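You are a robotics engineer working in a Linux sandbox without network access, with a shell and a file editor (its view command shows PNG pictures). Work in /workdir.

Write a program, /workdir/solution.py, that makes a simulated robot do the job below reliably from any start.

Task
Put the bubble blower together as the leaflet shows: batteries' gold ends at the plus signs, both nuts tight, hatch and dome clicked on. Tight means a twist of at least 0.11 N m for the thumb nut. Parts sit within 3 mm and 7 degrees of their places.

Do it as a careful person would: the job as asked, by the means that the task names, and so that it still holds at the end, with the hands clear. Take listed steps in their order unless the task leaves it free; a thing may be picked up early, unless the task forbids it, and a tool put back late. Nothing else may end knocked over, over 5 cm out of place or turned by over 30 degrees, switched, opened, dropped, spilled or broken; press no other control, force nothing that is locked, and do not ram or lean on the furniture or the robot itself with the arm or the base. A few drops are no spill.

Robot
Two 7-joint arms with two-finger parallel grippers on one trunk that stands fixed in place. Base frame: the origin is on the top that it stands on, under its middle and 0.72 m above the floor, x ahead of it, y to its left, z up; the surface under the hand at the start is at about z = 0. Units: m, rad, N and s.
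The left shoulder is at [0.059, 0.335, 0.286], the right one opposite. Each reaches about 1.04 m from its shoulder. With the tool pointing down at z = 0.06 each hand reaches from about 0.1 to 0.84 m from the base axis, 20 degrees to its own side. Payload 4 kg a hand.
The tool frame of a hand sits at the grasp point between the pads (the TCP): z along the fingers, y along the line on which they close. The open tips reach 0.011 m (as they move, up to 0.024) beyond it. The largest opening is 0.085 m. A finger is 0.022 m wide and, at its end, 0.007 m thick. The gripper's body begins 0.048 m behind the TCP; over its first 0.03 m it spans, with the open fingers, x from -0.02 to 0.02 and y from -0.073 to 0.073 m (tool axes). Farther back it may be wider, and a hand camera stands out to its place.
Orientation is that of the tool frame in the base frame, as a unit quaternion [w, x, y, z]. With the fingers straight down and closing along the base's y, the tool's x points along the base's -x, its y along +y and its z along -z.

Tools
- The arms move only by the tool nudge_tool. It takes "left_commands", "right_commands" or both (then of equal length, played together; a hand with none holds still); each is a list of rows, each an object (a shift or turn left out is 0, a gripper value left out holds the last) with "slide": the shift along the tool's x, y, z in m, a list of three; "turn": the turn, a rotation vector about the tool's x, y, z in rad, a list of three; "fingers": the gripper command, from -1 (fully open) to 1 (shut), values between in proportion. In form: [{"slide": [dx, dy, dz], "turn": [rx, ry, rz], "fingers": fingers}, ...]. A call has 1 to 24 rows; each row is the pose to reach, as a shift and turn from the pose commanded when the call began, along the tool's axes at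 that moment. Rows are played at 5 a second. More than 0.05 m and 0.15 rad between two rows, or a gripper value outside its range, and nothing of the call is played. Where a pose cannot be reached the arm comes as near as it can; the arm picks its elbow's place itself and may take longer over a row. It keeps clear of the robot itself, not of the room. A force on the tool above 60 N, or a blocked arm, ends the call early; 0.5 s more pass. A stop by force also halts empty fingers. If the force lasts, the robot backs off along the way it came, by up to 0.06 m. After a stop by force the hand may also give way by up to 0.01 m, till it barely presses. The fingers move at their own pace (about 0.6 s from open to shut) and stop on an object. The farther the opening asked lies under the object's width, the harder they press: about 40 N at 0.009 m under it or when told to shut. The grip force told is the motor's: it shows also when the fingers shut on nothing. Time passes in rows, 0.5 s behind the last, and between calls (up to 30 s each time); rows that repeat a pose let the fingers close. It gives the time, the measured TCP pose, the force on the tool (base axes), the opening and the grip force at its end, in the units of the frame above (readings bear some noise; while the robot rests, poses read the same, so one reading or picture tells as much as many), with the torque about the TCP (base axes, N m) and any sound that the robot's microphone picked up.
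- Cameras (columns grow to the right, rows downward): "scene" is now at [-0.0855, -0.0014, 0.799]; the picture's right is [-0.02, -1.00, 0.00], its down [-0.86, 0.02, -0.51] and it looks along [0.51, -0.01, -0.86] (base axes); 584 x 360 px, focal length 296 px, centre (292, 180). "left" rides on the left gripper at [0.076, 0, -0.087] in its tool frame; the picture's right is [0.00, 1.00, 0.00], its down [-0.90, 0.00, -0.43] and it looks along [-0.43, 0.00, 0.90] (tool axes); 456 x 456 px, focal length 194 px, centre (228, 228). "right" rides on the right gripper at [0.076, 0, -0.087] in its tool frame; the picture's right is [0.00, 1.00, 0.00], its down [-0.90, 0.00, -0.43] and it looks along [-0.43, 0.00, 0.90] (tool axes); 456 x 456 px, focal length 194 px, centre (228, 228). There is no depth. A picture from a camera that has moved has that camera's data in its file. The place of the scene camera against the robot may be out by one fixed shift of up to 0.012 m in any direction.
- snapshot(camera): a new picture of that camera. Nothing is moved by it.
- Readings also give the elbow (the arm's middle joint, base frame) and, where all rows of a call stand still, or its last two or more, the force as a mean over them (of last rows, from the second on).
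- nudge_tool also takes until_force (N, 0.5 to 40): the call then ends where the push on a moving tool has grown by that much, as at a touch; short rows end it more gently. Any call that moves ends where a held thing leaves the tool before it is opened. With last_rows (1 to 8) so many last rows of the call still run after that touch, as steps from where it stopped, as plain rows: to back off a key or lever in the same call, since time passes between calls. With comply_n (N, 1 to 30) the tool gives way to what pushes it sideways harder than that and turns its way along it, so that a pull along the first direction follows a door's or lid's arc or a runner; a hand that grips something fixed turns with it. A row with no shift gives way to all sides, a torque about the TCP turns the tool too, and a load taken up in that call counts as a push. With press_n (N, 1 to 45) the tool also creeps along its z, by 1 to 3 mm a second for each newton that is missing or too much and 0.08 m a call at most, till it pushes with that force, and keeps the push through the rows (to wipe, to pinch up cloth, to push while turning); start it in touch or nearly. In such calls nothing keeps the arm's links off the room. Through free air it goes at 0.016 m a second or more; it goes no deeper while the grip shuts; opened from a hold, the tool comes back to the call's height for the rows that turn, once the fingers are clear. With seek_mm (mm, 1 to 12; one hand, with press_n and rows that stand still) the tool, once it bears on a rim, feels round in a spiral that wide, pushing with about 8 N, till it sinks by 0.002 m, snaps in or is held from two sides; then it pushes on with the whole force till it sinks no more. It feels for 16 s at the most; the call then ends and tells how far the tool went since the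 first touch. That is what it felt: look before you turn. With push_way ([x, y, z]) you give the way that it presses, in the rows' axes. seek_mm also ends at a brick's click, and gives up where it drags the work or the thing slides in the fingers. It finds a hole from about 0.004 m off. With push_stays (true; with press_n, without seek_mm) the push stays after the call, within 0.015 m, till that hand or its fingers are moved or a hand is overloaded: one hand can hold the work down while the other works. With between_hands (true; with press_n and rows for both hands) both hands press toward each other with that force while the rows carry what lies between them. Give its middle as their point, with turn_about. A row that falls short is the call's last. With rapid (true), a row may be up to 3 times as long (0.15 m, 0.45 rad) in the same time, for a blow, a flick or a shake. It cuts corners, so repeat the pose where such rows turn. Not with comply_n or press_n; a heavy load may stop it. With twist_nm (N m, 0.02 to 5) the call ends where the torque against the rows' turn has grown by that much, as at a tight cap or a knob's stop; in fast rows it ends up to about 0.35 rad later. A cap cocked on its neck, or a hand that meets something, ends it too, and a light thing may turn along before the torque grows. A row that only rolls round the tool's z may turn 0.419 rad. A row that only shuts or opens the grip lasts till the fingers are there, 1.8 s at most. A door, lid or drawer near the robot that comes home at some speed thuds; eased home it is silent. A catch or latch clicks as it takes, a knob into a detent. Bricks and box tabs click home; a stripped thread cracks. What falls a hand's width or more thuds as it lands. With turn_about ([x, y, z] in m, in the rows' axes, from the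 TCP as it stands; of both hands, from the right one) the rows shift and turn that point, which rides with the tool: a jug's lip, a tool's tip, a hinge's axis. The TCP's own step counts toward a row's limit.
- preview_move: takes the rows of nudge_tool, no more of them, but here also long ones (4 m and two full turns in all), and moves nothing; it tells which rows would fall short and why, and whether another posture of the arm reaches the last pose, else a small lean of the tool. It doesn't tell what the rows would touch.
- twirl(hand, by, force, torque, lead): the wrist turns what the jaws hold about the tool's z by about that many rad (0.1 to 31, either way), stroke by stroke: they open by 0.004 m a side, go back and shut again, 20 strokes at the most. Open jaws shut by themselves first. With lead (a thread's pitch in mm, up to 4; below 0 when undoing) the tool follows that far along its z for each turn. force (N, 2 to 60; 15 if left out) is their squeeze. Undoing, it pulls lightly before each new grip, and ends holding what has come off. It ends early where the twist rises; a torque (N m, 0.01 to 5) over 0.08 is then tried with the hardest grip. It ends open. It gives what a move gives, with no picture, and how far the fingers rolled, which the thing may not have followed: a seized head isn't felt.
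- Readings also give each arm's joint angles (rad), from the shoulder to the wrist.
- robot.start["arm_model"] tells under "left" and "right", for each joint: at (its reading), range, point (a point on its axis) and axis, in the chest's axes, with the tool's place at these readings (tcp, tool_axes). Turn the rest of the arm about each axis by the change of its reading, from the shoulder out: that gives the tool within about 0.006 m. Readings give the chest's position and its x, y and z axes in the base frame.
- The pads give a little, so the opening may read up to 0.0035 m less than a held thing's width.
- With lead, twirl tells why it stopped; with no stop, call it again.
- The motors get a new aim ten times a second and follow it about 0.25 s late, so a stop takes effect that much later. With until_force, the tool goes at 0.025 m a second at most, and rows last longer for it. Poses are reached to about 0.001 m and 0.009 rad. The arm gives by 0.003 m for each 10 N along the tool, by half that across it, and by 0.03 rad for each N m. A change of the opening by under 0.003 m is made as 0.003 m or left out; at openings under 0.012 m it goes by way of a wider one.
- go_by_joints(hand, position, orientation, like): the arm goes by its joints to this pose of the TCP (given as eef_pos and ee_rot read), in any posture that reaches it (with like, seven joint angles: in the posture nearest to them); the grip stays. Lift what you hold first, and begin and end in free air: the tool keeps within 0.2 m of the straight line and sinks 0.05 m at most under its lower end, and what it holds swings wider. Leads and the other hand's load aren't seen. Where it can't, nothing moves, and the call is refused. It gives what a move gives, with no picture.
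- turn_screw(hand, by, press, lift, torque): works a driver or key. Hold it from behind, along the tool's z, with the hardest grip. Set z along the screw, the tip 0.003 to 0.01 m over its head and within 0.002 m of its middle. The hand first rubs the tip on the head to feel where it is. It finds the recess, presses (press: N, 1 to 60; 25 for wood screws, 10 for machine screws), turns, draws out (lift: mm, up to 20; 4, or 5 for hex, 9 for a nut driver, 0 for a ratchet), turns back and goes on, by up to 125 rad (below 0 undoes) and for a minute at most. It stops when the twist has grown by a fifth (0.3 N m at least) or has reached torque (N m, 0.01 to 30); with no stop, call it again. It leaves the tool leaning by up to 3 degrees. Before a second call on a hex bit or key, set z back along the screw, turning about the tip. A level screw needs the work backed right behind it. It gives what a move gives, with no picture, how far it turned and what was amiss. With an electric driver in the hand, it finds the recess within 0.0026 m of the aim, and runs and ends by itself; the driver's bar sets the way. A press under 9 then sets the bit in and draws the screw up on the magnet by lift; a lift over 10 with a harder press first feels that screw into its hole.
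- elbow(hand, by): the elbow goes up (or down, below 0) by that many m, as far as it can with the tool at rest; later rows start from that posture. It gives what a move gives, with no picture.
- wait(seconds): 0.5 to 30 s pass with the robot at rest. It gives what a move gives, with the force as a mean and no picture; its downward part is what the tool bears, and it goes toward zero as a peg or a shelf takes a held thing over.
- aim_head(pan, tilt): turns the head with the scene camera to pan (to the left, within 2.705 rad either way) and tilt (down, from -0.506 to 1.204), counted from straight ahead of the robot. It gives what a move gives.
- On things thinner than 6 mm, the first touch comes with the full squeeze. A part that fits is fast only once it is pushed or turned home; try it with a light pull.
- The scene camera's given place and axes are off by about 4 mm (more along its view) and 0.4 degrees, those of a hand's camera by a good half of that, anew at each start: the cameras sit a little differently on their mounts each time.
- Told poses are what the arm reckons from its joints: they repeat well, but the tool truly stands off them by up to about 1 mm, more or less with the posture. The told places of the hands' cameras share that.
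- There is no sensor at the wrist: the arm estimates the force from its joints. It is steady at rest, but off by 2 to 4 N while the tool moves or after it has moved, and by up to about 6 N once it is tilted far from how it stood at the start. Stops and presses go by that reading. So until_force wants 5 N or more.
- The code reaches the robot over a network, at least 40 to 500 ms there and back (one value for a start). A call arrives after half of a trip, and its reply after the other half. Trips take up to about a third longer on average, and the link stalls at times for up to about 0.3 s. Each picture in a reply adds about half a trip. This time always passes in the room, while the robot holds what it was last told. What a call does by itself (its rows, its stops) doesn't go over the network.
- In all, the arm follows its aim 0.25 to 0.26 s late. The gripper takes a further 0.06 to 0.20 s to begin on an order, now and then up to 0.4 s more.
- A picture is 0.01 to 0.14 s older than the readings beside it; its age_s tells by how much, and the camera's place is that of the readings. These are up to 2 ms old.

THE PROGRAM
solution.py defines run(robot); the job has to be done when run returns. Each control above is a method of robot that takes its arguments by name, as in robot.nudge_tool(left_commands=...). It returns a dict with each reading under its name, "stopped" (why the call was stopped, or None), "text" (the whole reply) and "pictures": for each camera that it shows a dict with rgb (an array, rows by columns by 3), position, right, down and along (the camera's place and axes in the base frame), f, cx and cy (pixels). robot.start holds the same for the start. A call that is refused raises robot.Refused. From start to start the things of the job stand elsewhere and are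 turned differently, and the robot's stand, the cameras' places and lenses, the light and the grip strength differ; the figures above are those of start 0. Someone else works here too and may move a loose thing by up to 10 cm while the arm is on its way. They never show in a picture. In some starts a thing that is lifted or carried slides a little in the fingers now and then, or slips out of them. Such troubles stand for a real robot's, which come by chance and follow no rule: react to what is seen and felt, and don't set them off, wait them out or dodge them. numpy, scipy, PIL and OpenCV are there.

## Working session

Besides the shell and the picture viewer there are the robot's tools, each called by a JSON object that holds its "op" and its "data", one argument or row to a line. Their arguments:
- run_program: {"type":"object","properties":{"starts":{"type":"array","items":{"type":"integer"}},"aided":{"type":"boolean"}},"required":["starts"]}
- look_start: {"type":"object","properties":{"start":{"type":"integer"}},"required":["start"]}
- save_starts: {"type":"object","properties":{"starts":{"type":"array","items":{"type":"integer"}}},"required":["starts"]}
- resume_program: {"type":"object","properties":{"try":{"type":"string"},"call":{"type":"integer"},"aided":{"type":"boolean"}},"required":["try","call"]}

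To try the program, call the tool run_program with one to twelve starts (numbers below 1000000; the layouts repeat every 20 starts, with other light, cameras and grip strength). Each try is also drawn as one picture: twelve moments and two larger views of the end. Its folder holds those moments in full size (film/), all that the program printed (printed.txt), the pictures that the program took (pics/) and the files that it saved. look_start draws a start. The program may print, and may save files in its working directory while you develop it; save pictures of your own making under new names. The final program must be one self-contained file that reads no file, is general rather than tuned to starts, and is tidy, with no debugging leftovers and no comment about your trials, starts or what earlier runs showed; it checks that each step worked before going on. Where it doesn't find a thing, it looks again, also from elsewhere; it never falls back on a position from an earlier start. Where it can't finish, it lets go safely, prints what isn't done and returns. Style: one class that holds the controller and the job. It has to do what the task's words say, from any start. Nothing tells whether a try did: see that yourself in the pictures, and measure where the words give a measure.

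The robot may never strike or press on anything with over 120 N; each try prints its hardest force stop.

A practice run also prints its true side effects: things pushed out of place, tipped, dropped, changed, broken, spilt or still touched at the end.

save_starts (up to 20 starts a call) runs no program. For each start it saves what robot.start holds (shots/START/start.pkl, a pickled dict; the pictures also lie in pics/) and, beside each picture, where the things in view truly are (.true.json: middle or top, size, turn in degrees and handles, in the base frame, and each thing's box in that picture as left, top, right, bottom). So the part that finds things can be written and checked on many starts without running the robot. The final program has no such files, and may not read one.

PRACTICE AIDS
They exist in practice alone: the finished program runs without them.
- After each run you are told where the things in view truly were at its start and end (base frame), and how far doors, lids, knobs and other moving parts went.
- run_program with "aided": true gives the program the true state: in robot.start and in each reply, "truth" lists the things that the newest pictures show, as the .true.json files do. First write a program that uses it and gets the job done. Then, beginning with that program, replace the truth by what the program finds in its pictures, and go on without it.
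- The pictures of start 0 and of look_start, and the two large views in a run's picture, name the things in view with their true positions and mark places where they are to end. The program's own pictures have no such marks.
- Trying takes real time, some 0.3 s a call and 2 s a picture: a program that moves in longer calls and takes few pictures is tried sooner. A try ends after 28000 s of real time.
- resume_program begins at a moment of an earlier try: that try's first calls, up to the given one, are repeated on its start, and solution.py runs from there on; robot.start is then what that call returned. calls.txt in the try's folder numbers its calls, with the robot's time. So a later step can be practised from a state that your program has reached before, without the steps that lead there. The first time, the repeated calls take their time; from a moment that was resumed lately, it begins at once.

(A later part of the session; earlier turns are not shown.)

```bash
cd /workdir; cat dev/geo.py dev/shapes.py
```

```text
import itertools
import math
from types import SimpleNamespace as Bag

import cv2
import numpy as np
from scipy import sparse
from scipy.spatial import ConvexHull, cKDTree
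from scipy.spatial.transform import Rotation

MM = 0.001
DEG = math.pi / 180


# ---------------------------------------------------------------- poses (4 x 4 matrices, m)

def shift(x=0.0, y=0.0, z=0.0):
    pose = np.eye(4)
    pose[:3, 3] = x, y, z
    return pose


def spin(x=0.0, y=0.0, z=0.0):
    """The turn by a rotation vector."""
    pose = np.eye(4)
    pose[:3, :3] = cv2.Rodrigues(np.array([x, y, z], float))[0]
    return pose


def raised(pose, by):
    return shift(z=by) @ pose


def frame(axes, position):
    """The pose with these axes (as rows) at this position."""
    pose = shift(*position)
    pose[:3, :3] = Rotation.from_matrix(np.array(axes, float).T).as_matrix()
    return pose


def inverse(pose):
    back = np.eye(4)
    back[:3, :3] = pose[:3, :3].T
    back[:3, 3] = -pose[:3, :3].T @ pose[:3, 3]
    return back


def apply(pose, points):
    return np.asarray(points, float) @ pose[:3, :3].T + pose[:3, 3]


def turn_of(pose):
    return Rotation.from_matrix(pose[:3, :3]).as_rotvec()


def step_of(pose):
    """A pose as six numbers: its shift and its rotation vector."""
    return np.r_[pose[:3, 3], turn_of(pose)]


def stepped(step):
    return shift(*step[:3]) @ spin(*step[3:])


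def yaw_of(pose):
    return math.atan2(pose[1, 0] - pose[0, 1], pose[0, 0] + pose[1, 1])


def tilt_of(pose):
    return math.acos(min(1.0, max(-1.0, pose[2, 2])))


def wrap(angle, period=2 * math.pi):
    return (angle + period / 2) % period - period / 2


def unit(vectors):
    return vectors / (np.linalg.norm(vectors, axis=-1, keepdims=True) + 1e-12)


# ---------------------------------------------------------------- solids (given in mm)

def ring(radius, count=24, x=0.0, y=0.0, phase=0.0):
    angles = phase + np.arange(count) * 2 * math.pi / count
    return np.column_stack([x + radius * np.cos(angles), y + radius * np.sin(angles)])


def rect(width, depth, x=0.0, y=0.0):
    return np.array([[-1, -1], [1, -1], [1, 1], [-1, 1]]) * [width / 2, depth / 2] + [x, y]


def grown(outline, by):
    """A counter-clockwise outline with each of its sides moved outward."""
    outline = np.asarray(outline, float)
    sides = unit(np.roll(outline, -1, 0) - outline)
    after = np.column_stack([sides[:, 1], -sides[:, 0]])
    before = np.roll(after, 1, 0)
    return outline + by * (after + before) / (1 + (after * before).sum(1))[:, None]


def sweep(outline, profile, paint, capped=True, place=None):
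    """The solid made by running a profile of (outward offset, height) round an outline."""
    count = len(outline)
    corners = np.vstack([np.column_stack([grown(outline, by), np.full(count, z)]) for by, z in profile])
    faces = [[k + i, k + (i + 1) % count, k + count + (i + 1) % count, k + count + i]
             for k in range(0, len(corners) - count, count) for i in range(count)]
    if capped:
        faces += [list(range(count))[::-1], list(range(len(corners) - count, len(corners)))]
    return corners if place is None else apply(place, corners), faces, paint


def prism(outline, low, high, paint, place=None):
    return sweep(outline, [(0, low), (0, high)], paint, place=place)


def patch(outline, height, paint, place=None):
    """A flat mark that lies on a face."""
    corners = np.column_stack([outline, np.full(len(outline), height + 0.05)])
    return corners if place is None else apply(place, corners), [list(range(len(outline)))], paint


def placed(solids, pose):
    """The solids moved to a pose (m)."""
    return [(apply(pose, points * MM) / MM, loops, paint) for points, loops, paint in solids]


def build(solids):
    """Joins solids into a mesh (m) with its faces' normals and paints, and its edges."""
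    corners, faces, paints, count = [], [], [], 0
    for points, loops, paint in solids:
        corners.append(points * MM)
        faces += [np.array(loop) + count for loop in loops]
        paints += [paint] * len(loops)
        count += len(points)
    corners = np.vstack(corners)
    sides = {}
    for k, face in enumerate(faces):
        for a, b in zip(face, np.roll(face, -1)):
            sides.setdefault((min(a, b), max(a, b)), []).append(k)
    edges = np.array([[a, b, owners[0], owners[-1]] for (a, b), owners in sides.items()])
    spans = np.array([np.cross(corners[f], np.roll(corners[f], -1, 0)).sum(0) for f in faces])
    normals, areas = unit(spans), np.linalg.norm(spans, axis=1) / 2
    bend = (normals[edges[:, 2]] * normals[edges[:, 3]]).sum(1)
    return Bag(corners=corners, faces=faces, normals=normals, areas=areas, paints=np.array(paints, float), edges=edges,
               first=np.array([f[0] for f in faces]), sharp=(bend < 0.8) | (edges[:, 2] == edges[:, 3]))


def cloud_of(mesh, spacing=2 * MM):
    """Points along all edges of a mesh and, more sparsely, on its broad level faces."""
    ends = mesh.corners[mesh.edges[:, :2]]
    points = [np.linspace(a, b, 2 + int(np.linalg.norm(b - a) / spacing)) for a, b in ends]
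    for k in np.flatnonzero((mesh.normals[:, 2] > 0.99) & (mesh.areas > 50 * spacing ** 2)):
        face = mesh.corners[mesh.faces[k]]
        outline = face[:, :2].astype(np.float32)
        grid = itertools.product(*(np.arange(low, high, 3 * spacing) for low, high in zip(outline.min(0), outline.max(0))))
        points += [[[x, y, face[0, 2]]] for x, y in grid if cv2.pointPolygonTest(outline, (float(x), float(y)), False) > 0]
    points = np.vstack(points)
    return points[np.unique(np.floor(points / spacing), axis=0, return_index=True)[1]]


def resting_faces(mesh):
    """The outward normals of the faces of a mesh's hull on which it stays lying."""
    centre = np.average([mesh.corners[face].mean(0) for face in mesh.faces], 0, mesh.areas)
    hull = ConvexHull(mesh.corners)
    normals, triangles = hull.equations[:, :3], mesh.corners[hull.simplices] - centre
    sides = (np.cross(triangles, np.roll(triangles, -1, 1)) * normals[:, None]).sum(2)
    return normals[(sides > -1e-9).all(1) | (sides < 1e-9).all(1)]


# ---------------------------------------------------------------- the toy's parts (mm, z up from each one's foot)

# Paints are given for a picture in which the mat has a brightness of 100.
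BLUE, SKY, WHITE, STEEL, BRASS = (40, 71, 146), (77, 105, 153), (175, 175, 175), (110, 110, 114), (113, 89, 34)
PINK, GREEN, PURPLE, TEAL, RED = (168, 105, 134), (58, 105, 60), (84, 74, 120), (40, 88, 86), (117, 35, 37)
YELLOW, ORANGE, BLACK, SLATE, JADE = (149, 124, 40), (146, 80, 35), (30, 30, 32), (70, 70, 75), (48, 103, 68)
GOLD, SOOT = (97, 76, 21), (40, 40, 43)
OUTLINE = np.array([
    (99, 57.5), (99, 68), (94, 73), (57, 83), (21, 87), (-91, 87), (-107, 83), (-118, 72), (-122, 55), (-120, 31),
    (-111, 7), (-111, -79), (-105, -87), (-60, -87), (-53, -79), (-53, 7), (-46.5, 7),
    (-31.5, 7), (27, 7), (27, -39.5), (33.5, -45), (70.5, -45), (77, -39.5), (77, 7), (95, 15), (99, 21), (99, 32.5)])
STUDS = [(-101, 65), (71, 61)]
PEG = (-21.2, 37)
WINDOW = (-82, -47)
# A battery goes in flat end first and is let go just above its bed, as the fingers do not fit in beside it.
BATTERY_PATH = [(0.9, 0, 11.5), (0.9, 0, 7), (-1.3, 0, 7), (-1.3, 0, 7), (-1, 0, 4)]


def seat(x, y, z, yaw=0):
    return shift(x * MM, y * MM, z * MM) @ spin(z=yaw * DEG)


LEAFLET = [
    ("switch", seat(-64, 27, 3)), ("speaker", seat(-96, 28, 3)), ("motor", seat(-64, 67, 9)),
    ("nozzle", seat(91.2, 45, 3)), ("tank", seat(52, -20, 3)), ("pump", seat(59, 22, 3)),
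    ("trigger", seat(-39, 21, 4)),
    ("fan", seat(26, 46.5, 14)), ("small gear", seat(-4, 46.5, 14)), ("large gear", seat(-29, 46.5, 14)),
    ("battery", seat(-95, -47, 11, -90)), ("battery", seat(-69, -47, 11, 90)),
    ("cover", seat(0, 0, 15)),
    ("nut", seat(*STUDS[0], 36.3)), ("nut", seat(*STUDS[1], 36.3)),
    ("dome", seat(*PEG, 47.4)), ("hatch", seat(*WINDOW, 31.2))]
COVER_STEP = [name for name, _ in LEAFLET].index("cover")


def lying(height):
    return shift(z=height) @ spin(y=math.pi / 2)


def post(radius, low, high, paint, x=0.0, y=0.0, count=16):
    return prism(ring(radius, count, x, y), low, high, paint)


def block(width, depth, low, high, paint, x=0.0, y=0.0):
    return prism(rect(width, depth, x, y), low, high, paint)


def hole(radius):
    """The mouth of a bore in a part's underside."""
    return patch(ring(radius, 12), 0, BLACK, spin(x=math.pi))


def pocket(outline, floor, top):
    return sweep(outline, [(2.6, 3), (2.6, top), (1.5, top), (0, top - 1.2), (0, floor)], SKY, capped=False)


def stud_solids():
    return [solid for x, y in STUDS for solid in (
        post(4.5, 3, 31, SKY, x, y), sweep(ring(3.2, 16, x, y), [(0, 31), (0, 44), (-1.5, 46)], WHITE))]


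def body_solids():
    inner = grown(OUTLINE, -3)
    solids = [prism(OUTLINE, 0, 3, BLUE), block(21, 22, 0, 3, BLUE, 109.5, 45), *stud_solids()]
    solids += [prism(np.vstack([OUTLINE[run], inner[run][::-1]]), 0, 15, BLUE) for run in (slice(17), slice(17, None))]
    solids += [pocket(rect(27, 21, -64, 67), 9, 14), patch(rect(27, 21, -64, 67), 9, SKY),
               pocket(ring(12.8, 12, -96, 28), 3, 11), pocket(rect(13, 21, -64, 27), 3, 12),
               pocket(rect(21, 17, 59, 22), 3, 12), pocket(rect(33, 35, 52, -20), 3, 12)]
    for x, y, radius, foot, top in ((-29, 46.5, 5.6, 14, 27), (-4, 46.5, 5.6, 14, 27), (26, 46.5, 5.6, 14, 27),
                                    (-39, 21, 5, 4, 25)):
        solids += [post(radius, 3, foot, SKY, x, y),
                   sweep(ring(2, 12, x, y), [(0, foot), (0, top - 2.5), (-1, top)], STEEL)]
    for x, plus in ((-95, -1), (-69, 1)):
        solids += [block(10, 51, 3, 11, SKY, x, -47), patch(rect(8, 2, x, -47 + 17 * plus), 11, WHITE),
                   patch(rect(2, 8, x, -47 + 17 * plus), 11, WHITE)]
        for end in (-1, 1):
            solids += [block(2.2, 6, 3, 18, SKY, x + side, -47 + 19 * end) for side in (-8.6, 8.6)]
            solids.append(block(9.5, 2.5, 3, 21, BRASS if end == plus else STEEL, x, -47 + 27.1 * end))
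    guide = np.array([(87.6, 11), (90.6, 11), (90.6, 18.6), (95.7, 18.6), (95.7, 21.5), (87.6, 21.5)])
    return solids + [prism((guide * [1, side] + [0, 45])[::side], 3, 15, SKY) for side in (-1, 1)]


def cover_solids():
    dots = ((6.1, -69.7, 46.1), (8.1, 45.7, -9.2), (5.1, 60.7, -25.3), (4.1, 41.6, -30.3))
    return [prism(grown(OUTLINE, -0.3), 0, 20.5, BLUE), post(18, 20.5, 31.6, WHITE, *PEG, 32),
            sweep(ring(4.5, 16, *PEG), [(0, 31.6), (0, 38.5), (-1, 39.6)], WHITE),
            patch(rect(42, 58, *WINDOW), 20.5, SOOT),
            *[patch(ring(radius, 20, x, y), 20.5, WHITE) for radius, x, y in dots],
            *[patch(ring(3.9, 16, x, y), 20.5, BLACK) for x, y in STUDS],
            *[block(3.7, 38, 20.5, 21.2, SKY, x, 44.2) for x in (16.3, 26.3, 36.3)]]


def gear_solids(count, paint, phase=0.0):
    pitch = 1.25 * count
    tooth = np.array([(pitch - 2.8, -1.7), (pitch + 2, -0.6), (pitch + 2, 0.6), (pitch - 2.8, 1.7)])
    teeth = np.vstack([tooth @ spin(z=phase + 2 * math.pi * k / count)[:2, :2].T for k in range(count)])
    return [prism(teeth, 0, 5.8, paint), post(6, 5.8, 17, paint, count=24), patch(ring(2.2, 12), 17, BLACK),
            hole(2.2)]


def part_solids():
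    lobes = ring(1, 36) * (12.8 + 0.7 * np.cos(np.arange(36) * math.pi / 3))[:, None]
    blades = [prism(rect(11.3, 1.6, 10.65), 5.8, 16, TEAL, spin(z=k * math.pi / 6)) for k in range(12)]
    arm = np.array([(-5.8, -3), (-5.8, -39.4), (2.2, -46), (5.8, -43.5), (5.8, -3)])
    solids = {
        "body": body_solids(),
        "cover": cover_solids(),
        "switch": [block(11.9, 19.6, 0, 21.4, PURPLE), block(5.7, 7.5, 21.4, 24.1, BLACK)],
        "speaker": [post(12, 0, 20, SOOT, count=32), patch(ring(9.7, 24), 20.4, SLATE),
                    patch(ring(4.2, 16), 20.8, WHITE)],
        "motor": [block(22.2, 19.4, 0, 15.2, SLATE, 1.2), block(3, 19.4, 0, 15.2, BLACK, -11.4),
                  prism(ring(1, 8), 12.3, 28, STEEL, lying(7.8)), prism(ring(2.2, 12), 28, 41.5, WHITE, lying(7.8))],
        "nozzle": [block(4, 35.6, 0, 27, ORANGE, 2), patch(ring(8.6, 24), 28, BLACK, lying(13.5)),
                   sweep(ring(12, 32), [(0, 4), (0, 22), (2, 22), (2, 28)], ORANGE, place=lying(13.5))],
        "tank": [block(31.6, 33.5, 0, 20.8, PINK), post(7, 20.8, 26.3, WHITE, count=24)],
        "pump": [block(19.4, 15.7, 0, 21.5, GREEN), *[post(2.1, 21.5, 26.6, WHITE, x, 0, 12) for x in (-5, 5)]],
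        "trigger": [post(6.5, 0, 25, WHITE, count=24), patch(ring(2.2, 12), 25, SOOT), prism(arm, 0, 10, WHITE),
                    hole(2.2)],
        "fan": gear_solids(16, TEAL) + blades,
        "small gear": gear_solids(8, YELLOW, math.pi / 8),
        "large gear": gear_solids(12, RED),
        "battery": [prism(ring(7, 20), -25, 9.6, JADE, lying(7)), prism(ring(7, 20), 9.6, 23.2, BRASS, lying(7)),
                    prism(ring(2.7, 12), 23.2, 25, STEEL, lying(7))],
        "nut": [prism(lobes, 0, 14.7, YELLOW), hole(3)],
        "dome": [sweep(ring(16.4, 32), [(0, 0), (0, 10), (-2, 14), (-7, 16.5)], GOLD), hole(4)],
        "hatch": [block(48, 64, 5, 7, SKY), block(11.6, 31.6, 7, 19.5, SKY), block(41, 57, 0, 5, SKY)],
    }
    outside = [placed(solids[name], place) for name, place in LEAFLET if name in ("nozzle", "trigger", "cover")]
    solids["closed toy"] = sum(outside, [prism(OUTLINE, 0, 15, BLUE), block(21, 22, 0, 3, BLUE, 109.5, 45)] + stud_solids())
    return solids


def grip(width, yaws, heights, x=0.0, y=0.0):
    """The pads close across the y axis turned by each yaw (degrees), their tips at one of the heights."""
    return Bag(width=width * MM, yaws=np.array(yaws) * DEG, heights=np.array(heights) * MM, x=x * MM, y=y * MM)


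def pinch(width, way, low, high):
    """Two faces that can be gripped along an axis, or a cylinder round one (capital), and the patch between them."""
    axis = "xyz".index(way.lower())
    ways = np.eye(3)[[axis]] if way.islower() else np.insert(ring(1, 24)[:12], axis, 0, axis=1)
    steps = [np.linspace(a, b, 1 + round((b - a) / 1.5)) for a, b in zip(low, high)]
    return Bag(width=width * MM, ways=ways, patch=np.array(list(itertools.product(*steps))) * MM,
               least=8 if way.islower() else 3)


def round_pinch(width, low, high):
    return pinch(width, "Z", (0, 0, low), (0, 0, high))


def box_pinches(width, depth, low, high):
    return [pinch(width, "x", (0, -depth / 2, low), (0, depth / 2, high)),
            pinch(depth, "y", (-width / 2, 0, low), (width / 2, 0, high))]


def kind(looks, seats, depth, grips, pinches, rolls=1, proud=0):
    """How often its look and its seat repeat in a turn about z (0: round), and its look about x; how deep it goes
    in, and how much of that is left until it is fastened."""
    return Bag(looks=looks, seats=seats, depth=depth * MM, grips=grips, pinches=pinches, rolls=rolls, proud=proud * MM)


def catalogue():
    """Each kind's mesh, with the grips for putting it in and the pinches for picking it up when it lies askew."""
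    along, across, around = (0, 180), (90, 270), range(0, 360, 30)
    hub = round_pinch(12, 6, 17)
    kinds = {
        "body": kind(1, 1, 0, [], []),
        "closed toy": kind(1, 1, 0, [], []),
        "cover": kind(1, 1, 31, [grip(36, around, [23], *PEG)], [pinch(36, "Z", (*PEG, 21), (*PEG, 31))]),
        "switch": kind(2, 2, 9, [grip(20, along, [12, 14]), grip(12, across, [12, 14])], box_pinches(12, 20, 0, 21)),
        "speaker": kind(0, 12, 8, [grip(24, around, [11, 13.5])],
                        [round_pinch(24, 0, 20), pinch(20, "z", (-8, -8, 10), (8, 8, 10))]),
        "motor": kind(1, 1, 5, [grip(20, along, [7.5], 1)],
                      [pinch(20, "y", (-12, 0, 0), (12, 0, 15)), pinch(15.5, "z", (-12, -10, 7.7), (12, 10, 7.7)),
                       pinch(54.5, "x", (14.3, -2, 5.8), (14.3, 2, 9.8))], rolls=2),
        "nozzle": kind(1, 1, 12, [grip(36, along, [13.5], 5)],
                       [pinch(36, "y", (0, 0, 0), (4, 0, 27)), pinch(28, "X", (22, 0, 13.5), (28, 0, 13.5)),
                        pinch(28, "x", (14, -10, 3.5), (14, 10, 23.5))], rolls=2),
        "tank": kind(2, 2, 9, [grip(34, along, [13.5]), grip(32, across, [13.5])], box_pinches(32, 34, 0, 21)),
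        "pump": kind(2, 2, 9, [grip(16, along, [12, 14]), grip(20, across, [12, 14])], box_pinches(20, 16, 0, 21)),
        "trigger": kind(1, 1, 21, [grip(13, around, [12.5, 16])],
                        [round_pinch(13, 0, 25), pinch(12, "x", (0, -39, 0), (0, -7, 10)),
                         pinch(10, "z", (-6, -39, 5), (6, -7, 5))]),
        "fan": kind(16, 16, 13, [grip(32, range(15, 360, 30), [7.5])], [round_pinch(44, 0, 6), round_pinch(32, 6, 16)]),
        "small gear": kind(8, 8, 13, [grip(12, around, [7.5])], [hub, round_pinch(23.5, 0, 6)]),
        "large gear": kind(12, 12, 13, [grip(12, around, [7.5])], [hub, round_pinch(34, 0, 6)]),
        "battery": kind(1, 1, 10, [grip(14, along, [3.5])], [pinch(14, "X", (-23, 0, 7), (23, 0, 7))], rolls=0),
        "nut": kind(6, 12, 11, [grip(26.7, range(0, 360, 60), [4])],
                    [round_pinch(26, 0, 14), pinch(15, "z", (-9, -9, 7.4), (9, 9, 7.4))], proud=5),
        "dome": kind(0, 12, 10, [grip(32.8, around, [3])], [round_pinch(32.8, 0, 9)], proud=3),
        "hatch": kind(2, 2, 5, [grip(12, across, [8.5])], box_pinches(12, 32, 7, 19) + box_pinches(48, 64, 5, 7), proud=4),
    }
    shapes = {}
    for name, solids in part_solids().items():
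        mesh = shapes[name] = Bag(name=name, **vars(build(solids)), **vars(kinds[name]), aspects=None)
        mesh.path = np.array(BATTERY_PATH) * MM if name == "battery" else np.outer([mesh.depth + 1.5 * MM, 0], [0, 0, 1])
        mesh.box = np.array([mesh.corners.min(0), mesh.corners.max(0)])
        mesh.middle = mesh.box.mean(0)
        mesh.radius = np.linalg.norm(mesh.corners - mesh.middle, axis=1).max()
        mesh.palette, mesh.shades = np.unique(mesh.paints, axis=0, return_inverse=True)
        mesh.cloud, mesh.rests = cloud_of(mesh), resting_faces(mesh)
    return shapes
```

```bash
cd /workdir; cat dev/see.py
```

```text
# ---------------------------------------------------------------- matching meshes to pictures

OPPONENT = np.array([[1 / 3, 1 / 3, 1 / 3], [0.9, -0.9, 0.0], [0.45, 0.45, -0.9]])


def told_pose(picture):
    return frame([picture["right"], picture["down"], picture["along"]], picture["position"])


def make_view(picture, mount):
    """A white-balanced picture with its camera's told and corrected pose (x right, y down, z along)."""
    rgb = picture["rgb"].astype(np.float32)
    sample = rgb[::4, ::4].reshape(-1, 3) + 1
    grey = sample[(sample.max(1) < 1.3 * sample.min(1)) & (sample.min(1) > 40) & (sample.max(1) < 250)]
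    if len(grey) > 200:
        rgb = rgb / np.median(grey / grey.mean(1, keepdims=True), 0).astype(np.float32)
    tones = cv2.GaussianBlur(rgb @ OPPONENT.T.astype(np.float32), (0, 0), 0.6)
    told = told_pose(picture)
    return Bag(rgb=rgb, tones=tones, told=told, camera=told @ mount, f=picture["f"], size=np.array(rgb.shape[1::-1]),
               centre=np.array([picture["cx"], picture["cy"]]) - 0.5, screens=[])


def to_pixels(view, points):
    """Pixels of points that are given in the camera's frame."""
    return view.centre + view.f * points[..., :2] / np.maximum(points[..., 2:], 1e-4)


def project(view, points):
    return to_pixels(view, apply(inverse(view.camera), points))


def cast(view, pixels, height):
    """Where the rays through pixels meet a level plane."""
    pixels = np.asarray(pixels, float)
    rays = np.concatenate([(pixels - view.centre) / view.f, np.ones(pixels.shape[:-1] + (1,))], -1)
    rays = rays @ view.camera[:3, :3].T
    return view.camera[:3, 3] + rays * ((height - view.camera[2, 3]) / np.minimum(rays[..., 2:], -1e-3))


def look_up(image, pixels):
    pixels = pixels.astype(np.float32)
    return cv2.remap(image, pixels[..., 0], pixels[..., 1], cv2.INTER_LINEAR, borderMode=cv2.BORDER_REPLICATE)


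def clipped(polygon, near=0.01):
    """The part of a polygon (camera's frame) that lies in front of the lens."""
    kept = []
    for a, b in zip(polygon, np.roll(polygon, -1, 0)):
        if a[2] >= near:
            kept.append(a)
        if (a[2] >= near) != (b[2] >= near):
            kept.append(a + (b - a) * (near - a[2]) / (b[2] - a[2]))
    return np.array(kept).reshape(-1, 3)


def render(view, things, zoom=2, whole=False):
    """Face numbers and inverse depths of (mesh, pose) pairs, in a window round the first or in the whole picture."""
    to_camera = inverse(view.camera)
    span = np.array([[0, 0], view.size]) if whole else project(view, apply(things[0][1], things[0][0].corners))
    low = np.clip(np.floor(span.min(0)) - 3, 0, view.size - 1)
    size = ((np.clip(np.ceil(span.max(0)) + 4, low + 1, view.size) - low) * zoom).astype(int)
    numbers = np.full(size[::-1], -1, np.int32)
    nearness = np.zeros(size[::-1], np.float32)
    across, down = [((low[k] + np.arange(size[k]) / zoom - view.centre[k]) / view.f).astype(np.float32) for k in (0, 1)]
    count = 0
    for mesh, pose in things:
        seen = to_camera @ pose
        corners, normals = apply(seen, mesh.corners), mesh.normals @ seen[:3, :3].T
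        pixels = (to_pixels(view, corners) - low) * zoom
        offsets = (normals * corners[mesh.first]).sum(1)
        behind = corners[:, 2].min() < 0.01
        hidden = not behind and ((pixels.max(0) < 0).any() or (pixels.min(0) > size).any())
        for k in [] if hidden else np.flatnonzero(offsets < -1e-5):
            polygon = pixels[mesh.faces[k]]
            if behind:
                polygon = (to_pixels(view, clipped(corners[mesh.faces[k]])) - low) * zoom
                if len(polygon) < 3:
                    continue
            polygon = np.round(polygon * 16).astype(np.int32)
            x, y, w, h = cv2.boundingRect(polygon)
            x0, y0, x1, y1 = max(x >> 4, 0), max(y >> 4, 0), min((x + w >> 4) + 2, size[0]), min((y + h >> 4) + 2, size[1])
            if x0 >= x1 or y0 >= y1:
                continue
            mask = cv2.fillPoly(np.zeros((y1 - y0, x1 - x0), np.uint8), [polygon - (x0 * 16, y0 * 16)], 1, shift=4)
            a, b, c = (normals[k] / offsets[k]).tolist()
            plane = np.minimum(a * across[x0:x1] + (b * down[y0:y1, None] + c),
                               1 / max(corners[mesh.faces[k], 2].min(), 0.01))
            front = (mask > 0) & (plane > nearness[y0:y1, x0:x1])
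            nearness[y0:y1, x0:x1][front] = plane[front]
            numbers[y0:y1, x0:x1][front] = count + k
        count += len(mesh.faces)
    return Bag(numbers=numbers, nearness=nearness, low=low, zoom=zoom,
               paints=np.vstack([mesh.paints for mesh, _ in things] + [[0, 0, 0]]),
               normals=np.vstack([mesh.normals @ pose[:3, :3].T for mesh, pose in things] + [[0, 0, 0]]))


def edge_marks(view, mesh, pose, others=(), spacing=2.0):
    """Points on the mesh's visible edges, their directions, and the change of colour expected across them."""
    seen = inverse(view.camera) @ pose
    corners = apply(seen, mesh.corners)
    front = ((mesh.normals @ seen[:3, :3].T) * corners[mesh.first]).sum(1) < 0
    one, two = front[mesh.edges[:, 2]], front[mesh.edges[:, 3]]
    edges = mesh.edges[(one != two) | (one & mesh.sharp)]
    ends = to_pixels(view, corners)[edges[:, :2]]
    lengths = np.minimum(np.linalg.norm(ends[:, 1] - ends[:, 0], axis=1), 600)
    counts = np.where(lengths > 0.8, np.maximum(1, np.round(lengths / spacing)), 0).astype(int)
    which = np.repeat(np.arange(len(edges)), counts)
    share = (np.arange(len(which)) - np.repeat(np.cumsum(counts) - counts, counts) + 0.5) / counts[which]
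    ways = mesh.corners[edges[which, 1]] - mesh.corners[edges[which, 0]]
    marks = Bag(points=mesh.corners[edges[which, 0]] + share[:, None] * ways, ways=unit(ways),
                edges=edges[which, :2], share=share)
    local, pixels, normals = place_marks(view, marks, pose)
    drawing = render(view, [(mesh, pose), *others, *view.screens])

    def read(image, offset):
        spots = np.round((pixels + offset * normals - drawing.low) * drawing.zoom).astype(int)
        return image[np.clip(spots[:, 1], 0, image.shape[0] - 1), np.clip(spots[:, 0], 0, image.shape[1] - 1)]

    numbers = np.array([read(drawing.numbers, offset) for offset in (-0.8, 0.8, -2.0, 2.0)])
    depths = 1 / np.maximum([read(drawing.nearness, offset) for offset in (-0.8, 0.8, -2.0, 2.0)], 1e-3)
    left, right = numbers[:2]
    foreign = numbers >= len(mesh.faces)
    keep = (local[:, 2] > 0.02) & ((pixels > 3) & (pixels < view.size - 4)).all(1)
    keep &= depths[:2].max(0) > local[:, 2] - 0.8 * MM
    keep &= ~(foreign & (depths < local[:, 2] - 5 * MM)).any(0)
    keep &= ((numbers >= 0) & ~foreign)[:2].any(0)
    alike = (drawing.paints[left] == drawing.paints[right]).all(1)
    keep &= ~(alike & ((drawing.normals[left] * drawing.normals[right]).sum(1) > 0.9)
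              & (np.abs(depths[0] - depths[1]) < 3 * MM))
    change = (drawing.paints[right] - drawing.paints[left]) @ OPPONENT.T
    change[(left < 0) | (right < 0), 0] = 0
    marks.change = unit(change) * (np.linalg.norm(change, axis=1, keepdims=True) > 22)
    marks.worth = np.where(alike, 0.4, 1.0) * np.minimum(1, lengths[which] / spacing)
    return Bag(**{name: values[keep] for name, values in vars(marks).items()})


def place_marks(view, marks, pose):
    """The marks in the camera's frame, their pixels, and their edges' normals in the picture."""
    seen = inverse(view.camera) @ pose
    local = apply(seen, marks.points)
    pixels = to_pixels(view, local)
    along = unit(to_pixels(view, local + 1e-4 * marks.ways @ seen[:3, :3].T) - pixels)
    return local, pixels, np.column_stack([along[:, 1], -along[:, 0]])


def edge_profiles(view, marks, pixels, normals, reach):
    """How strong a fitting edge is at half-pixel steps across each mark."""
    offsets = np.arange(-2 * reach - 2, 2 * reach + 3) / 2
    spots = pixels[:, None] + offsets[:, None] * normals[:, None]
    aside = 0.7 * normals[:, None, ::-1] * [1, -1]
    tones = (look_up(view.tones, spots + aside) + look_up(view.tones, spots - aside)) / 2
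    slopes = (tones[:, 2:] - tones[:, :-2]) / (tones[:, :, 0].mean(1) + 15)[:, None, None]
    sizes = np.linalg.norm(slopes, axis=2)
    agreement = (slopes * marks.change[:, None]).sum(2) / (sizes + 1e-6)
    return offsets[1:-1], sizes * np.where(marks.change.any(1)[:, None], np.clip(0.4 + 1.5 * agreement, 0, 1), 1)


def edge_peaks(view, marks, pose, reach):
    """Candidate edges across each mark, and how the marks move with a step of the pose."""
    local, pixels, normals = place_marks(view, marks, pose)
    offsets, strength = edge_profiles(view, marks, pixels, normals, reach)
    before, at, after = strength[:, :-2], strength[:, 1:-1], strength[:, 2:]
    places = offsets[1:-1] + 0.25 * np.clip((after - before) / np.maximum(2 * at - before - after, 1e-6), -1, 1)
    weights = ((at > before) & (at >= after)) * at ** 2 / (at ** 2 + 0.06 ** 2)
    pull = np.column_stack([normals, -(normals * local[:, :2]).sum(1) / local[:, 2]]) * (view.f / local[:, 2:])
    own_pull = pull @ (inverse(view.camera) @ pose)[:3, :3]
    return Bag(places=places, weights=weights, worth=marks.worth, pull=own_pull,
               by_pose=np.hstack([own_pull, np.cross(marks.points, own_pull)]),
               by_camera=-np.hstack([pull, np.cross(local, pull)]))


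def soft_match(peaks, moved, blur):
    """Each mark's weighted offset to the edges near it once it has moved, and the trust in that."""
    weights = peaks.weights * np.exp(-0.5 * ((peaks.places - moved[:, None]) / blur) ** 2)
    total = weights.sum(1)
    return (weights * peaks.places).sum(1) / (total + 1e-9), peaks.worth * total / (total + 0.15)


def solve_step(blocks, stiffness, error, blurs):
    """The step that lays marks on edges. Blocks are (peaks, Jacobian); a prior pulls the error to zero."""
    step = np.zeros(len(error))
    for blur in blurs:
        matrix, vector = stiffness.copy(), -stiffness @ error
        for peaks, jacobian in blocks:
            offsets, trust = soft_match(peaks, jacobian @ step, blur)
            weighted = jacobian.T * (trust / max(blur, 1.5) ** 2)
            matrix += weighted @ jacobian
            vector += weighted @ offsets
        step = np.linalg.solve(matrix, vector)
    return step


COARSE = ((8, (4.0, 3.0, 2.0)), (4, (1.6, 1.1, 0.8)), (2, (0.7, 0.6)))
FINE = COARSE[1:]


def spread(across, up, tilt, yaw):
    """How far a thing's middle may be off, across and up in mm, and its tilt and yaw in degrees."""
    return np.array([across * MM, across * MM, up * MM, tilt * DEG, tilt * DEG, yaw * DEG])


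def share_matched(blocks, step):
    """The share of the marks that lie on an edge after the step."""
    matched = sum(soft_match(peaks, jacobian @ step, 0.6)[1].sum() for peaks, jacobian in blocks)
    return matched / (sum(peaks.worth.sum() for peaks, _ in blocks) + 2)


def fit(views, mesh, guess, sigmas, others=(), rounds=FINE):
    """The pose near the guess at which the mesh's edges lie on those in the views, and the share that does."""
    pose, turn = guess, guess[:3, :3]
    to_base = np.block([[turn, turn @ np.cross(np.eye(3), mesh.middle).T], [0 * turn, turn]])
    stiffness = to_base.T @ np.diag(sigmas ** -2) @ to_base
    for reach, blurs in rounds:
        found = [(view, edge_marks(view, mesh, pose, others)) for view in views]
        found = [edge_peaks(view, marks, pose, reach) for view, marks in found if len(marks.worth) > 8]
        blocks = [(peaks, peaks.by_pose) for peaks in found]
        step = solve_step(blocks, stiffness, step_of(inverse(guess) @ pose), blurs)
        pose = pose @ stepped(step)
    return pose, share_matched(blocks, step)


def fit_mount(views, mesh, guess, sigmas, others):
    """Like fit, but also finds how the camera sits off its told place. Gives the pose, that offset and the share."""
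    pose, mount = guess, np.zeros(6)
    stiffness = np.diag(np.r_[sigmas, spread(2.5, 2.5, 0.3, 0.3)] ** -2)
    for reach, blurs in COARSE[:1] * 2 + FINE:
        blocks = []
        for view in views:
            view.camera = view.told @ stepped(mount)
            marks = edge_marks(view, mesh, pose, others)
            if len(marks.worth) > 8:
                peaks = edge_peaks(view, marks, pose, reach)
                blocks.append((peaks, np.hstack([peaks.by_pose, peaks.by_camera])))
        step = solve_step(blocks, stiffness, np.r_[step_of(inverse(guess) @ pose), mount], blurs)
        pose, mount = pose @ stepped(step[:6]), mount + step[6:]
    for view in views:
        view.camera = view.told @ stepped(mount)
    return pose, stepped(mount), share_matched(blocks, step)


def apart(view, mesh, one, other):
    """How many pixels the mesh's corners lie apart between two poses."""
    gaps = project(view, apply(one, mesh.corners)) - project(view, apply(other, mesh.corners))
    return math.sqrt((gaps ** 2).sum(1).mean())
```

```bash
cd /workdir; cat dev/find.py
```

```text
# ---------------------------------------------------------------- finding things in pictures

MAT_TOP = 0.006
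MAT = np.array([[0.07, -0.205], [0.97, 0.145]])
BENCH = np.array([[0.0, -0.27], [1.02, 0.39]])
STAND = np.array([(-205, 0), (-350, 268), (-402, 0)])
FIXTURES = build([prism(STAND, 308, 732, WHITE, frame([(0, 1, 0), (0, 0, 1), (1, 0, 0)], (0, 0, 0))),
                  post(56, 0, 700, WHITE), *[post(62, 0, 300, WHITE, 59, y) for y in (-335, 335)]])
CELL, TILE = 1.5 * MM, 3 * MM
BEARINGS = 8
FACE_WORTH = 0.12
EDGE_TOLL = 0.45


def inside(box, points, margin=0.0):
    return ((points[..., :2] > box[0] + margin) & (points[..., :2] < box[1] - margin)).all(-1)


def widen(mask, pixels):
    return cv2.dilate(mask.astype(np.float32), np.ones((2 * pixels + 1,) * 2))


def is_grey(paint):
    return np.ptp(paint) < 10


def likeness(view, paint):
    """How well each pixel fits a paint, from 0 to 1."""
    key = tuple(paint)
    if key not in view.likes:
        tone = OPPONENT @ paint
        tint = complex(*tone[1:]) / (tone[0] + 21)
        if is_grey(paint):
            misfit = (np.abs(view.tints) / 0.16) ** 2 + (np.log(view.light / float(tone[0] + 10)) / 0.5) ** 2
        else:
            error = view.tints / tint - 1
            misfit = (error.real / 0.33) ** 2 + (error.imag / (0.06 + 0.035 / abs(tint))) ** 2
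        view.likes[key] = np.exp(-misfit ** 2 / 4).astype(np.float32)
    return view.likes[key]


def measure(view):
    """Adds to a view each pixel's tint and brightness against the mat, and how well it passes for the bare bench."""
    if hasattr(view, "bench"):
        return
    tones = view.tones
    floor = cast(view, np.stack(np.meshgrid(*map(np.arange, view.size)), -1), 0.0)
    view.clear = 1 - widen(render(view, view.screens, 1, True).numbers >= 0, 4)
    bare = inside(BENCH, floor, 0.03) & (np.hypot(tones[..., 1], tones[..., 2]) < 0.1 * tones[..., 0]) & (view.clear > 0)
    level = np.median((tones[..., 0] / np.where(inside(MAT, floor), 1, 1.87))[bare]) if bare.sum() > 500 else 70
    tones = tones * np.float32(100 / level)
    view.light, view.likes = tones[..., 0] + 10, {}
    view.tints = (tones[..., 1] + 1j * tones[..., 2]) / (tones[..., 0] + 21)
    around = cv2.medianBlur(np.clip(view.light / 1.5, 1, 255).astype(np.uint8), 61) * np.float32(1.5)
    contrast = np.log(view.light / around)
    contrast[(contrast > 0) & ~inside(MAT, floor, 4 * MM)] = 0
    misfit = (np.abs(view.tints) / 0.16) ** 2 + (contrast / np.where(contrast > 0, 0.2, 0.5)) ** 2
    view.bench = np.exp(-misfit ** 2 / 4).astype(np.float32)


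def explain(view, known):
    """Notes for each pixel how well the bench or one of the known (mesh, pose) pairs accounts for it."""
    measure(view)
    view.plain, view.covered = view.bench, np.zeros_like(view.bench)
    if known:
        drawing = render(view, known, 1, True)
        palette, shades = np.unique(drawing.paints, axis=0, return_inverse=True)
        shades = np.where(drawing.numbers < 0, -1, shades.ravel()[drawing.numbers])
        view.plain, view.covered = view.bench * widen(shades < 0, 2), widen(shades >= 0, 4)
        for shade in np.unique(shades[shades >= 0]):
            view.plain = np.maximum(view.plain, likeness(view, palette[shade]) * widen(shades == shade, 3))
    view.plain = np.minimum(1, np.maximum(view.plain, likeness(view, BLUE) * view.covered))


def sample(view, image, points):
    """An image's values at a grid of points, and how freely the view shows each of them."""
    local = apply(inverse(view.camera), points)
    pixels = to_pixels(view, local)
    shown = (local[..., 2] > 0.04) & ((pixels > 1) & (pixels < view.size - 2)).all(-1)
    pixels = np.clip(pixels, 0, view.size)
    return look_up(image, pixels), look_up(view.clear, pixels) * shown * np.minimum(1, 0.25 / np.abs(local[..., 2])) ** 2


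def chart(views, images, grid):
    """The mean of the views' images at a grid of points."""
    values, weights = np.moveaxis([sample(view, image, grid) for view, image in zip(views, images)], 1, 0)
    return (values * weights).sum(0) / (weights.sum(0) + 0.15)


def level_grid(height):
    """Points over the whole bench, a tile apart."""
    x, y = np.meshgrid(*(np.arange(low, high, TILE) for low, high in BENCH.T))
    return np.stack([x, y, np.full_like(x, height)], -1)


def relief_of(known):
    """The height of the bench, or of the known (mesh, pose) pairs on it, at each tile."""
    grid = level_grid(0.0)
    view = Bag(camera=frame(np.diag([1, -1, -1]), (*grid[-1, 0, :2], 50.0)), f=50.0 / TILE, centre=np.zeros(2),
               size=np.array(grid.shape[1::-1]))
    nearness = render(view, [*known, (FIXTURES, np.eye(4))], 1, True).nearness[::-1]
    return np.maximum(50.0 - 1 / np.maximum(nearness, 0.01), MAT_TOP * inside(MAT, grid)).astype(np.float32)


def height_at(relief, points):
    column, row = np.clip(np.rint((points[..., :2] - BENCH[0]) / TILE), 0, np.array(relief.shape[::-1]) - 1).astype(int).T
    return relief[row, column]


def disc(radius):
    return cv2.getStructuringElement(cv2.MORPH_ELLIPSE, (2 * round(radius / TILE) + 1,) * 2)


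def evidence(view, mesh):
    """Pixels that have the mesh's main paint and are not accounted for; for a grey mesh also corners on the bench."""
    paint = mesh.paints[0]
    if not is_grey(paint):
        return likeness(view, paint) * (1 - view.plain)
    greyness = np.exp(-(np.abs(view.tints) / 0.16) ** 4 / 4).astype(np.float32)
    corners = cv2.cornerMinEigenVal(np.log(view.light), 7) * (1 - view.covered) * (1 - widen(1 - greyness, 5))
    own = np.max([likeness(view, paint) for paint in mesh.palette], 0)
    return np.maximum(own * (1 - view.plain), 0.6 * corners / (corners + 0.001))


def likely_spots(views, mesh, relief, count):
    """The points over the bench, and over what stands on it, at which the views show most evidence of the mesh."""
    images, ceiling = [evidence(view, mesh) for view in views], cv2.dilate(relief, disc(0.6 * mesh.radius))
    grids = np.array([level_grid(height) for height in np.arange(13, 70, 12) * MM])
    charts = np.array([cv2.GaussianBlur(chart(views, images, grid) ** 2, (0, 0), 0.45 * mesh.radius / TILE) for grid in grids])
    charts *= (grids[..., 2] < np.minimum(ceiling, 0.06) + 14 * MM) & (grids[..., 2] > cv2.erode(relief, disc(9 * MM)))
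    spots, least = [], max(0.003, 0.1 * charts.max())
    while len(spots) < count and charts.max() > least:
        spots.append(grids[np.unravel_index(charts.argmax(), charts.shape)])
        charts[np.linalg.norm((grids - spots[-1])[..., :2], axis=-1) < mesh.radius + 12 * MM] = 0
    return spots


def sphere(count):
    """Directions spread evenly."""
    z = 1 - (2 * np.arange(count) + 1) / count
    angles = np.arange(count) * math.pi * (3 - math.sqrt(5))
    return np.column_stack([np.sqrt(1 - z ** 2) * np.cos(angles), np.sqrt(1 - z ** 2) * np.sin(angles), z])


def facing(way):
    """Axes (as rows) whose third one points this way."""
    side = unit(np.cross([0.31, 0.95, 0.02], way))
    return np.array([side, np.cross(way, side), way])


def face_marks(view, mesh, pose, others=(), zoom=1):
    """Points all over the mesh's visible faces (its own frame), and the place of each one's paint in its palette."""
    drawing = render(view, [(mesh, pose), *others, *view.screens], zoom)
    rows, columns = np.nonzero((drawing.numbers >= 0) & (drawing.numbers < len(mesh.faces)))
    rays = np.column_stack([(np.column_stack([columns, rows]) / zoom + drawing.low - view.centre) / view.f, np.ones(len(rows))])
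    points = apply(inverse(pose) @ view.camera, rays / drawing.nearness[rows, columns, None])
    return points, mesh.shades.ravel()[drawing.numbers[rows, columns]]


def aspects_of(mesh, count=70):
    """Marks on the edges and faces that the mesh shows from each of many sides, with the mm or mm2 each stands for."""
    if not mesh.aspects:
        sides, found = sphere(110), []
        for side in sides:
            view = Bag(camera=frame(facing(-side), mesh.middle + 0.3 * side), f=300.0, size=np.array([120, 120]),
                       centre=np.array([60.0, 60.0]), screens=[])
            marks, (points, shades) = edge_marks(view, mesh, np.eye(4)), face_marks(view, mesh, np.eye(4))
            on_edges = np.searchsorted(np.cumsum(marks.worth), (np.arange(count) + 0.5) / count * marks.worth.sum())
            on_faces = ((np.arange(count) * 0.618034) % 1 * len(points)).astype(int)
            found.append((np.vstack([marks.points[on_edges], points[on_faces]]) - mesh.middle, marks.ways[on_edges],
                          shades[on_faces], np.repeat([2 * marks.worth.sum(), FACE_WORTH * len(points)], count) / count))
        points, ways, shades, weights = map(np.array, zip(*found))
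        mesh.aspects = Bag(sides=sides, points=points, ways=ways, shades=shades, weights=weights)
    return mesh.aspects


def attitudes(mesh):
    """Rotation matrices that cover the ways in which the mesh can lie and look different."""
    turns = []
    for tilt in range(0, 181, 15):
        count = max(1, round(24 * math.sin(tilt * DEG) / (mesh.looks or 24)))
        for bearing in np.arange(count) * 2 * math.pi / count / (mesh.looks or 1):
            lean = spin(y=tilt * DEG) @ spin(z=bearing)
            if mesh.rolls == 1 or lean[2, 2] > -0.01 and (mesh.rolls or abs(lean[2, 1]) < 0.01):
                turns += [(spin(z=yaw * DEG) @ lean)[:3, :3] for yaw in range(0, 360, 15)]
    return np.array(turns)


def righted(mesh, pose):
    """Of the poses in which the mesh looks the same, the most upright one."""
    if mesh.rolls == 1:
        return pose
    roll = math.atan2(-pose[2, 1], pose[2, 2])
    if mesh.rolls:
        roll -= wrap(roll, 2 * math.pi / mesh.rolls)
    return pose @ shift(*mesh.middle) @ spin(x=roll) @ shift(*-mesh.middle)


def features(view, mesh, spot, axes, half):
    """Maps round a spot, square to the line of sight: edges by bearing, then what each of the mesh's paints gains."""
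    cells = np.arange(-half, half + 1) * CELL
    grid = spot + cells[None, :, None] * axes[0] + cells[:, None, None] * axes[1]
    tones, shown = sample(view, view.tones, grid)
    slopes = [cv2.Sobel(tones, cv2.CV_32F, *way) / (4 * (tones[..., :1] + 15)) for way in ((1, 0), (0, 1))]
    bearings = ring(1, 2 * BEARINGS)[:BEARINGS]
    sizes = np.array([np.linalg.norm(slopes[1] * x - slopes[0] * y, axis=2) for x, y in bearings])
    sizes *= (sizes / (sizes.max(0) + 1e-6)) ** 4
    maps = [size ** 2 / (size ** 2 + 0.12 ** 2) - EDGE_TOLL for size in sizes]
    maps += [sample(view, likeness(view, paint) - view.plain, grid)[0] for paint in mesh.palette]
    return np.array([cv2.GaussianBlur(layer, (0, 0), 0.6) for layer in maps]) * (shown > 0)


def search(views, mesh, spot, ceiling, count=6):
    """The best distinct poses of the mesh near a spot, with its foot between the table and a ceiling."""
    aspects, turns = aspects_of(mesh), attitudes(mesh)
    reach, size = math.ceil((0.4 * mesh.radius + 5 * MM) / CELL), math.ceil(mesh.radius / CELL)
    across = np.arange(2 - reach, reach - 1) * CELL
    offsets = np.array(list(itertools.product(across, across, np.arange(-9, 10, 3) * MM)))
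    tables = []
    for view in views:
        axes = facing(unit(spot - view.camera[:3, 3]))
        maps = features(view, mesh, spot, axes, size + reach)
        windows = np.lib.stride_tricks.sliding_window_view(maps, (2 * reach + 1,) * 2, (1, 2))
        seen = axes @ turns
        side = (-seen[:, 2] @ aspects.sides.T).argmax(1)
        flat = seen[:, :2].transpose(0, 2, 1)
        cells, ways = np.rint(aspects.points[side] @ flat / CELL).astype(int) + size, aspects.ways[side] @ flat
        bearings = np.rint(np.arctan2(ways[..., 1], ways[..., 0]) / math.pi * BEARINGS).astype(int) % BEARINGS
        index = np.ravel_multi_index((np.hstack([bearings, BEARINGS + aspects.shades[side]]), cells[..., 1], cells[..., 0]),
                                     windows.shape[:3], "clip")
        marks = sparse.csr_matrix((aspects.weights[side].ravel().astype(np.float32), index.ravel(),
                                   np.arange(len(turns) + 1) * index.shape[1]), (len(turns), np.prod(windows.shape[:3])))
        moved = np.clip(np.rint(offsets @ axes[:2].T / CELL).astype(int) + reach, 0, 2 * reach)
        tables.append((marks @ windows.reshape(marks.shape[1], -1), moved[:, 1] * (2 * reach + 1) + moved[:, 0]))
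    best = np.argsort(-sum(table.max(1) for table, _ in tables))[:500]
    scores = sum(table[best][:, moved] for table, moved in tables)
    feet = spot[2] + offsets[:, 2] + (turns[best, 2] @ (mesh.corners - mesh.middle).T).min(1)[:, None]
    scores[(feet < -2.5 * MM) | (feet > ceiling + 2.5 * MM)] = -np.inf
    poses, clouds = [], []
    for k in np.argsort(-scores.max(1))[:120]:
        pose = frame(turns[best[k]].T, spot + offsets[scores[k].argmax()]) @ shift(*-mesh.middle)
        if len(poses) < count and all(differ(mesh, pose, other) > 25 * DEG for other in poses):
            poses.append(pose)
    return poses


def differ(mesh, one, other):
    """The angle between two poses of a mesh, apart from turns that leave its look the same."""
    change = inverse(righted(mesh, one)) @ righted(mesh, other)
    return max(tilt_of(change), abs(wrap(yaw_of(change), 2 * math.pi / mesh.looks)) if mesh.looks else 0)


def paint_likeness(view, mesh, pose, others):
    """How well each pixel that the mesh would fill at a pose has the paint due there, and those rows and columns."""
    points, shades = face_marks(view, mesh, pose, others)
    column, row = np.clip(np.rint(project(view, apply(pose, points))), 0, view.size - 1).astype(int).T
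    likes = np.array([likeness(view, paint)[row, column] for paint in mesh.palette])
    return likes[shades, np.arange(len(shades))], (row, column)


def judge(views, mesh, pose, others):
    """How much of the views the mesh accounts for at a pose: mm of edges and mm2 of faces, less those it gets wrong."""
    score, total = 0.0, 0.02
    for view in views:
        marks = edge_marks(view, mesh, pose, others)
        if len(marks.worth) > 8:
            scale = np.linalg.norm(apply(pose, mesh.middle) - view.camera[:3, 3]) / view.f / MM
            trust = soft_match(edge_peaks(view, marks, pose, 2), np.zeros(len(marks.worth)), 0.7)[1]
            likes, pixels = paint_likeness(view, mesh, pose, others)
            gain = (likes - view.plain[pixels]).sum()
            score += (2 * scale * (trust - EDGE_TOLL * marks.worth).sum() + FACE_WORTH * scale ** 2 * gain) / scale
            total += 1 / scale
    return score / total


def paint_share(views, mesh, pose, others):
    """How many pixels the mesh would fill in the views at a pose, and how well they have its paints."""
    likes = [paint_likeness(view, mesh, pose, others)[0] for view in views]
    count = sum(map(len, likes))
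    return count, sum(map(np.sum, likes)) / (count + 1)


def best_views(views, point, radius, count=4, least=0.0):
    """The views that show all of a ball best, from 0 (far off or hidden) to 1."""
    for view in views:
        measure(view)
    probes = point + np.column_stack([ring(radius, 8), np.zeros(8)])
    shown = np.array([sample(view, view.clear, probes[None])[1].min() for view in views])
    return [views[k] for k in np.argsort(-shown)[:count] if shown[k] > max(least, 0.3 * shown.max())]


def settled(mesh, pose, ground):
    """The pose tipped onto the nearest face that the mesh can rest on, and set down at a height."""
    normal, middle = pose[:3, :3] @ mesh.rests[(mesh.rests @ pose[2, :3]).argmin()], apply(pose, mesh.middle)
    tip = unit(np.cross(normal, [0, 0, -1])) * math.acos(min(1.0, -normal[2]))
    pose = shift(*middle) @ spin(*tip) @ shift(*-middle) @ pose
    return shift(z=ground - apply(pose, mesh.corners)[:, 2].min()) @ pose


def rested(mesh, pose):
    """The pose made exactly level on the mat or the table if it is nearly so, or seems to be sunk into them."""
    pose = righted(mesh, pose)
    level = righted(mesh, settled(mesh, pose, MAT_TOP * inside(MAT, apply(pose, mesh.middle))))
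    gaps = (apply(pose, mesh.corners) - apply(level, mesh.corners))[:, 2]
    return level if np.ptp(gaps) < 2.5 * MM and -5 * MM < gaps.mean() < 2 * MM else pose


def refine(views, mesh, guess, relief, others):
    """Fits the mesh as lying flat and, where the ground is uneven, as leaning. Gives the better of these."""
    middle, floor, found = apply(guess, mesh.middle), cv2.erode(relief, disc(TILE)), []
    starts = [(settled(mesh, guess, height_at(relief, middle)), spread(2.5, 1.2, 1, 8), 0)]
    if np.ptp(height_at(relief, middle + 1.15 * (apply(guess, mesh.cloud) - middle))) > 2 * MM:
        starts.append((guess, spread(2.5, 2.5, 8, 8), 12))
    for start, sigmas, toll in starts:
        pose, share = fit(views, mesh, start, sigmas, others)
        cloud = apply(pose, mesh.cloud)
        toll += 10 * max(0, (height_at(floor, cloud) - cloud[:, 2]).max() / MM - 2.5)
        found.append(Bag(mesh=mesh, pose=righted(mesh, pose), share=share, score=judge(views, mesh, pose, others) - toll))
    return max(found, key=lambda find: find.score)


def locate(views, mesh, spot, relief, others):
    """Poses of the mesh near a spot, with their scores and their shares of matched edges."""
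    views, ceiling = best_views(views, spot, mesh.radius), height_at(cv2.dilate(relief, disc(mesh.radius)), spot)
    found = [refine(views, mesh, guess, relief, others) for guess in (search(views, mesh, spot, ceiling) if views else [])]
    best = max(found, key=lambda find: find.score, default=None)
    for flip in math.pi * np.eye(3) if best and best.share > 0.5 else []:
        guess = best.pose @ shift(*mesh.middle) @ spin(*flip) @ shift(*-mesh.middle)
        found.append(refine(views, mesh, guess, relief, others))
    return found


def stencil(outline, mesh, yaw, border):
    """A filter that answers to an area with this outline (mm), in a mesh that is turned by yaw about its middle."""
    half = math.ceil(mesh.radius / TILE) + 3
    outline = np.rint(16 * ((outline * MM - mesh.middle[:2]) @ spin(z=yaw)[:2, :2].T / TILE + half))
    shape = cv2.fillPoly(np.zeros((2 * half + 1,) * 2, np.float32), [outline.astype(np.int32)], 1, shift=4)
    return (2 * shape - widen(shape, border)) / shape.sum()


def locate_shell(views, mesh, heights):
    """Poses of the body, the cover or both, near one of the heights, that fit a blue area and the cover's white boss."""
    blues = [np.maximum(likeness(view, BLUE), likeness(view, SKY)) * (1 - view.plain) for view in views]
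    whites, yaws, found = [likeness(view, WHITE) for view in views], np.arange(0, 360, 5) * DEG, []
    for height in heights if views else []:
        grid = level_grid(height + 16 * MM)
        layers = [(chart(views, blues, grid), OUTLINE, 4)]
        if mesh.name != "body":
            layers.append((chart(views, whites, level_grid(height + mesh.box[1, 2] - 8 * MM)), ring(19, 16, *PEG), 2))
        scores = np.array([sum(cv2.filter2D(layer.astype(np.float32), -1, stencil(outline, mesh, yaw, border),
                                            borderType=cv2.BORDER_CONSTANT) for layer, outline, border in layers)
                           for yaw in yaws])
        for _ in range(3):
            turn, row, column = np.unravel_index(scores.argmax(), scores.shape)
            spot = grid[row, column]
            near = best_views(views, spot, 0.03, 3)
            if scores.max() > 0.2 and near:
                guess = shift(*spot[:2], height) @ spin(z=yaws[turn]) @ shift(*-mesh.middle[:2])
                sigmas = spread(6, 2, 1, 4) if height == MAT_TOP else spread(6, 8, 6, 4)
                pose, share = fit(near, mesh, guess, sigmas, (), COARSE[:1] * 2 + COARSE)
                found.append(Bag(mesh=mesh, pose=pose, share=share, score=judge(near, mesh, pose, ())))
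            alike = np.abs(wrap(yaws - yaws[turn]))[:, None, None] < 20 * DEG
            scores[alike & (np.linalg.norm(grid - spot, axis=-1) < 0.05)] = 0
    return found
```

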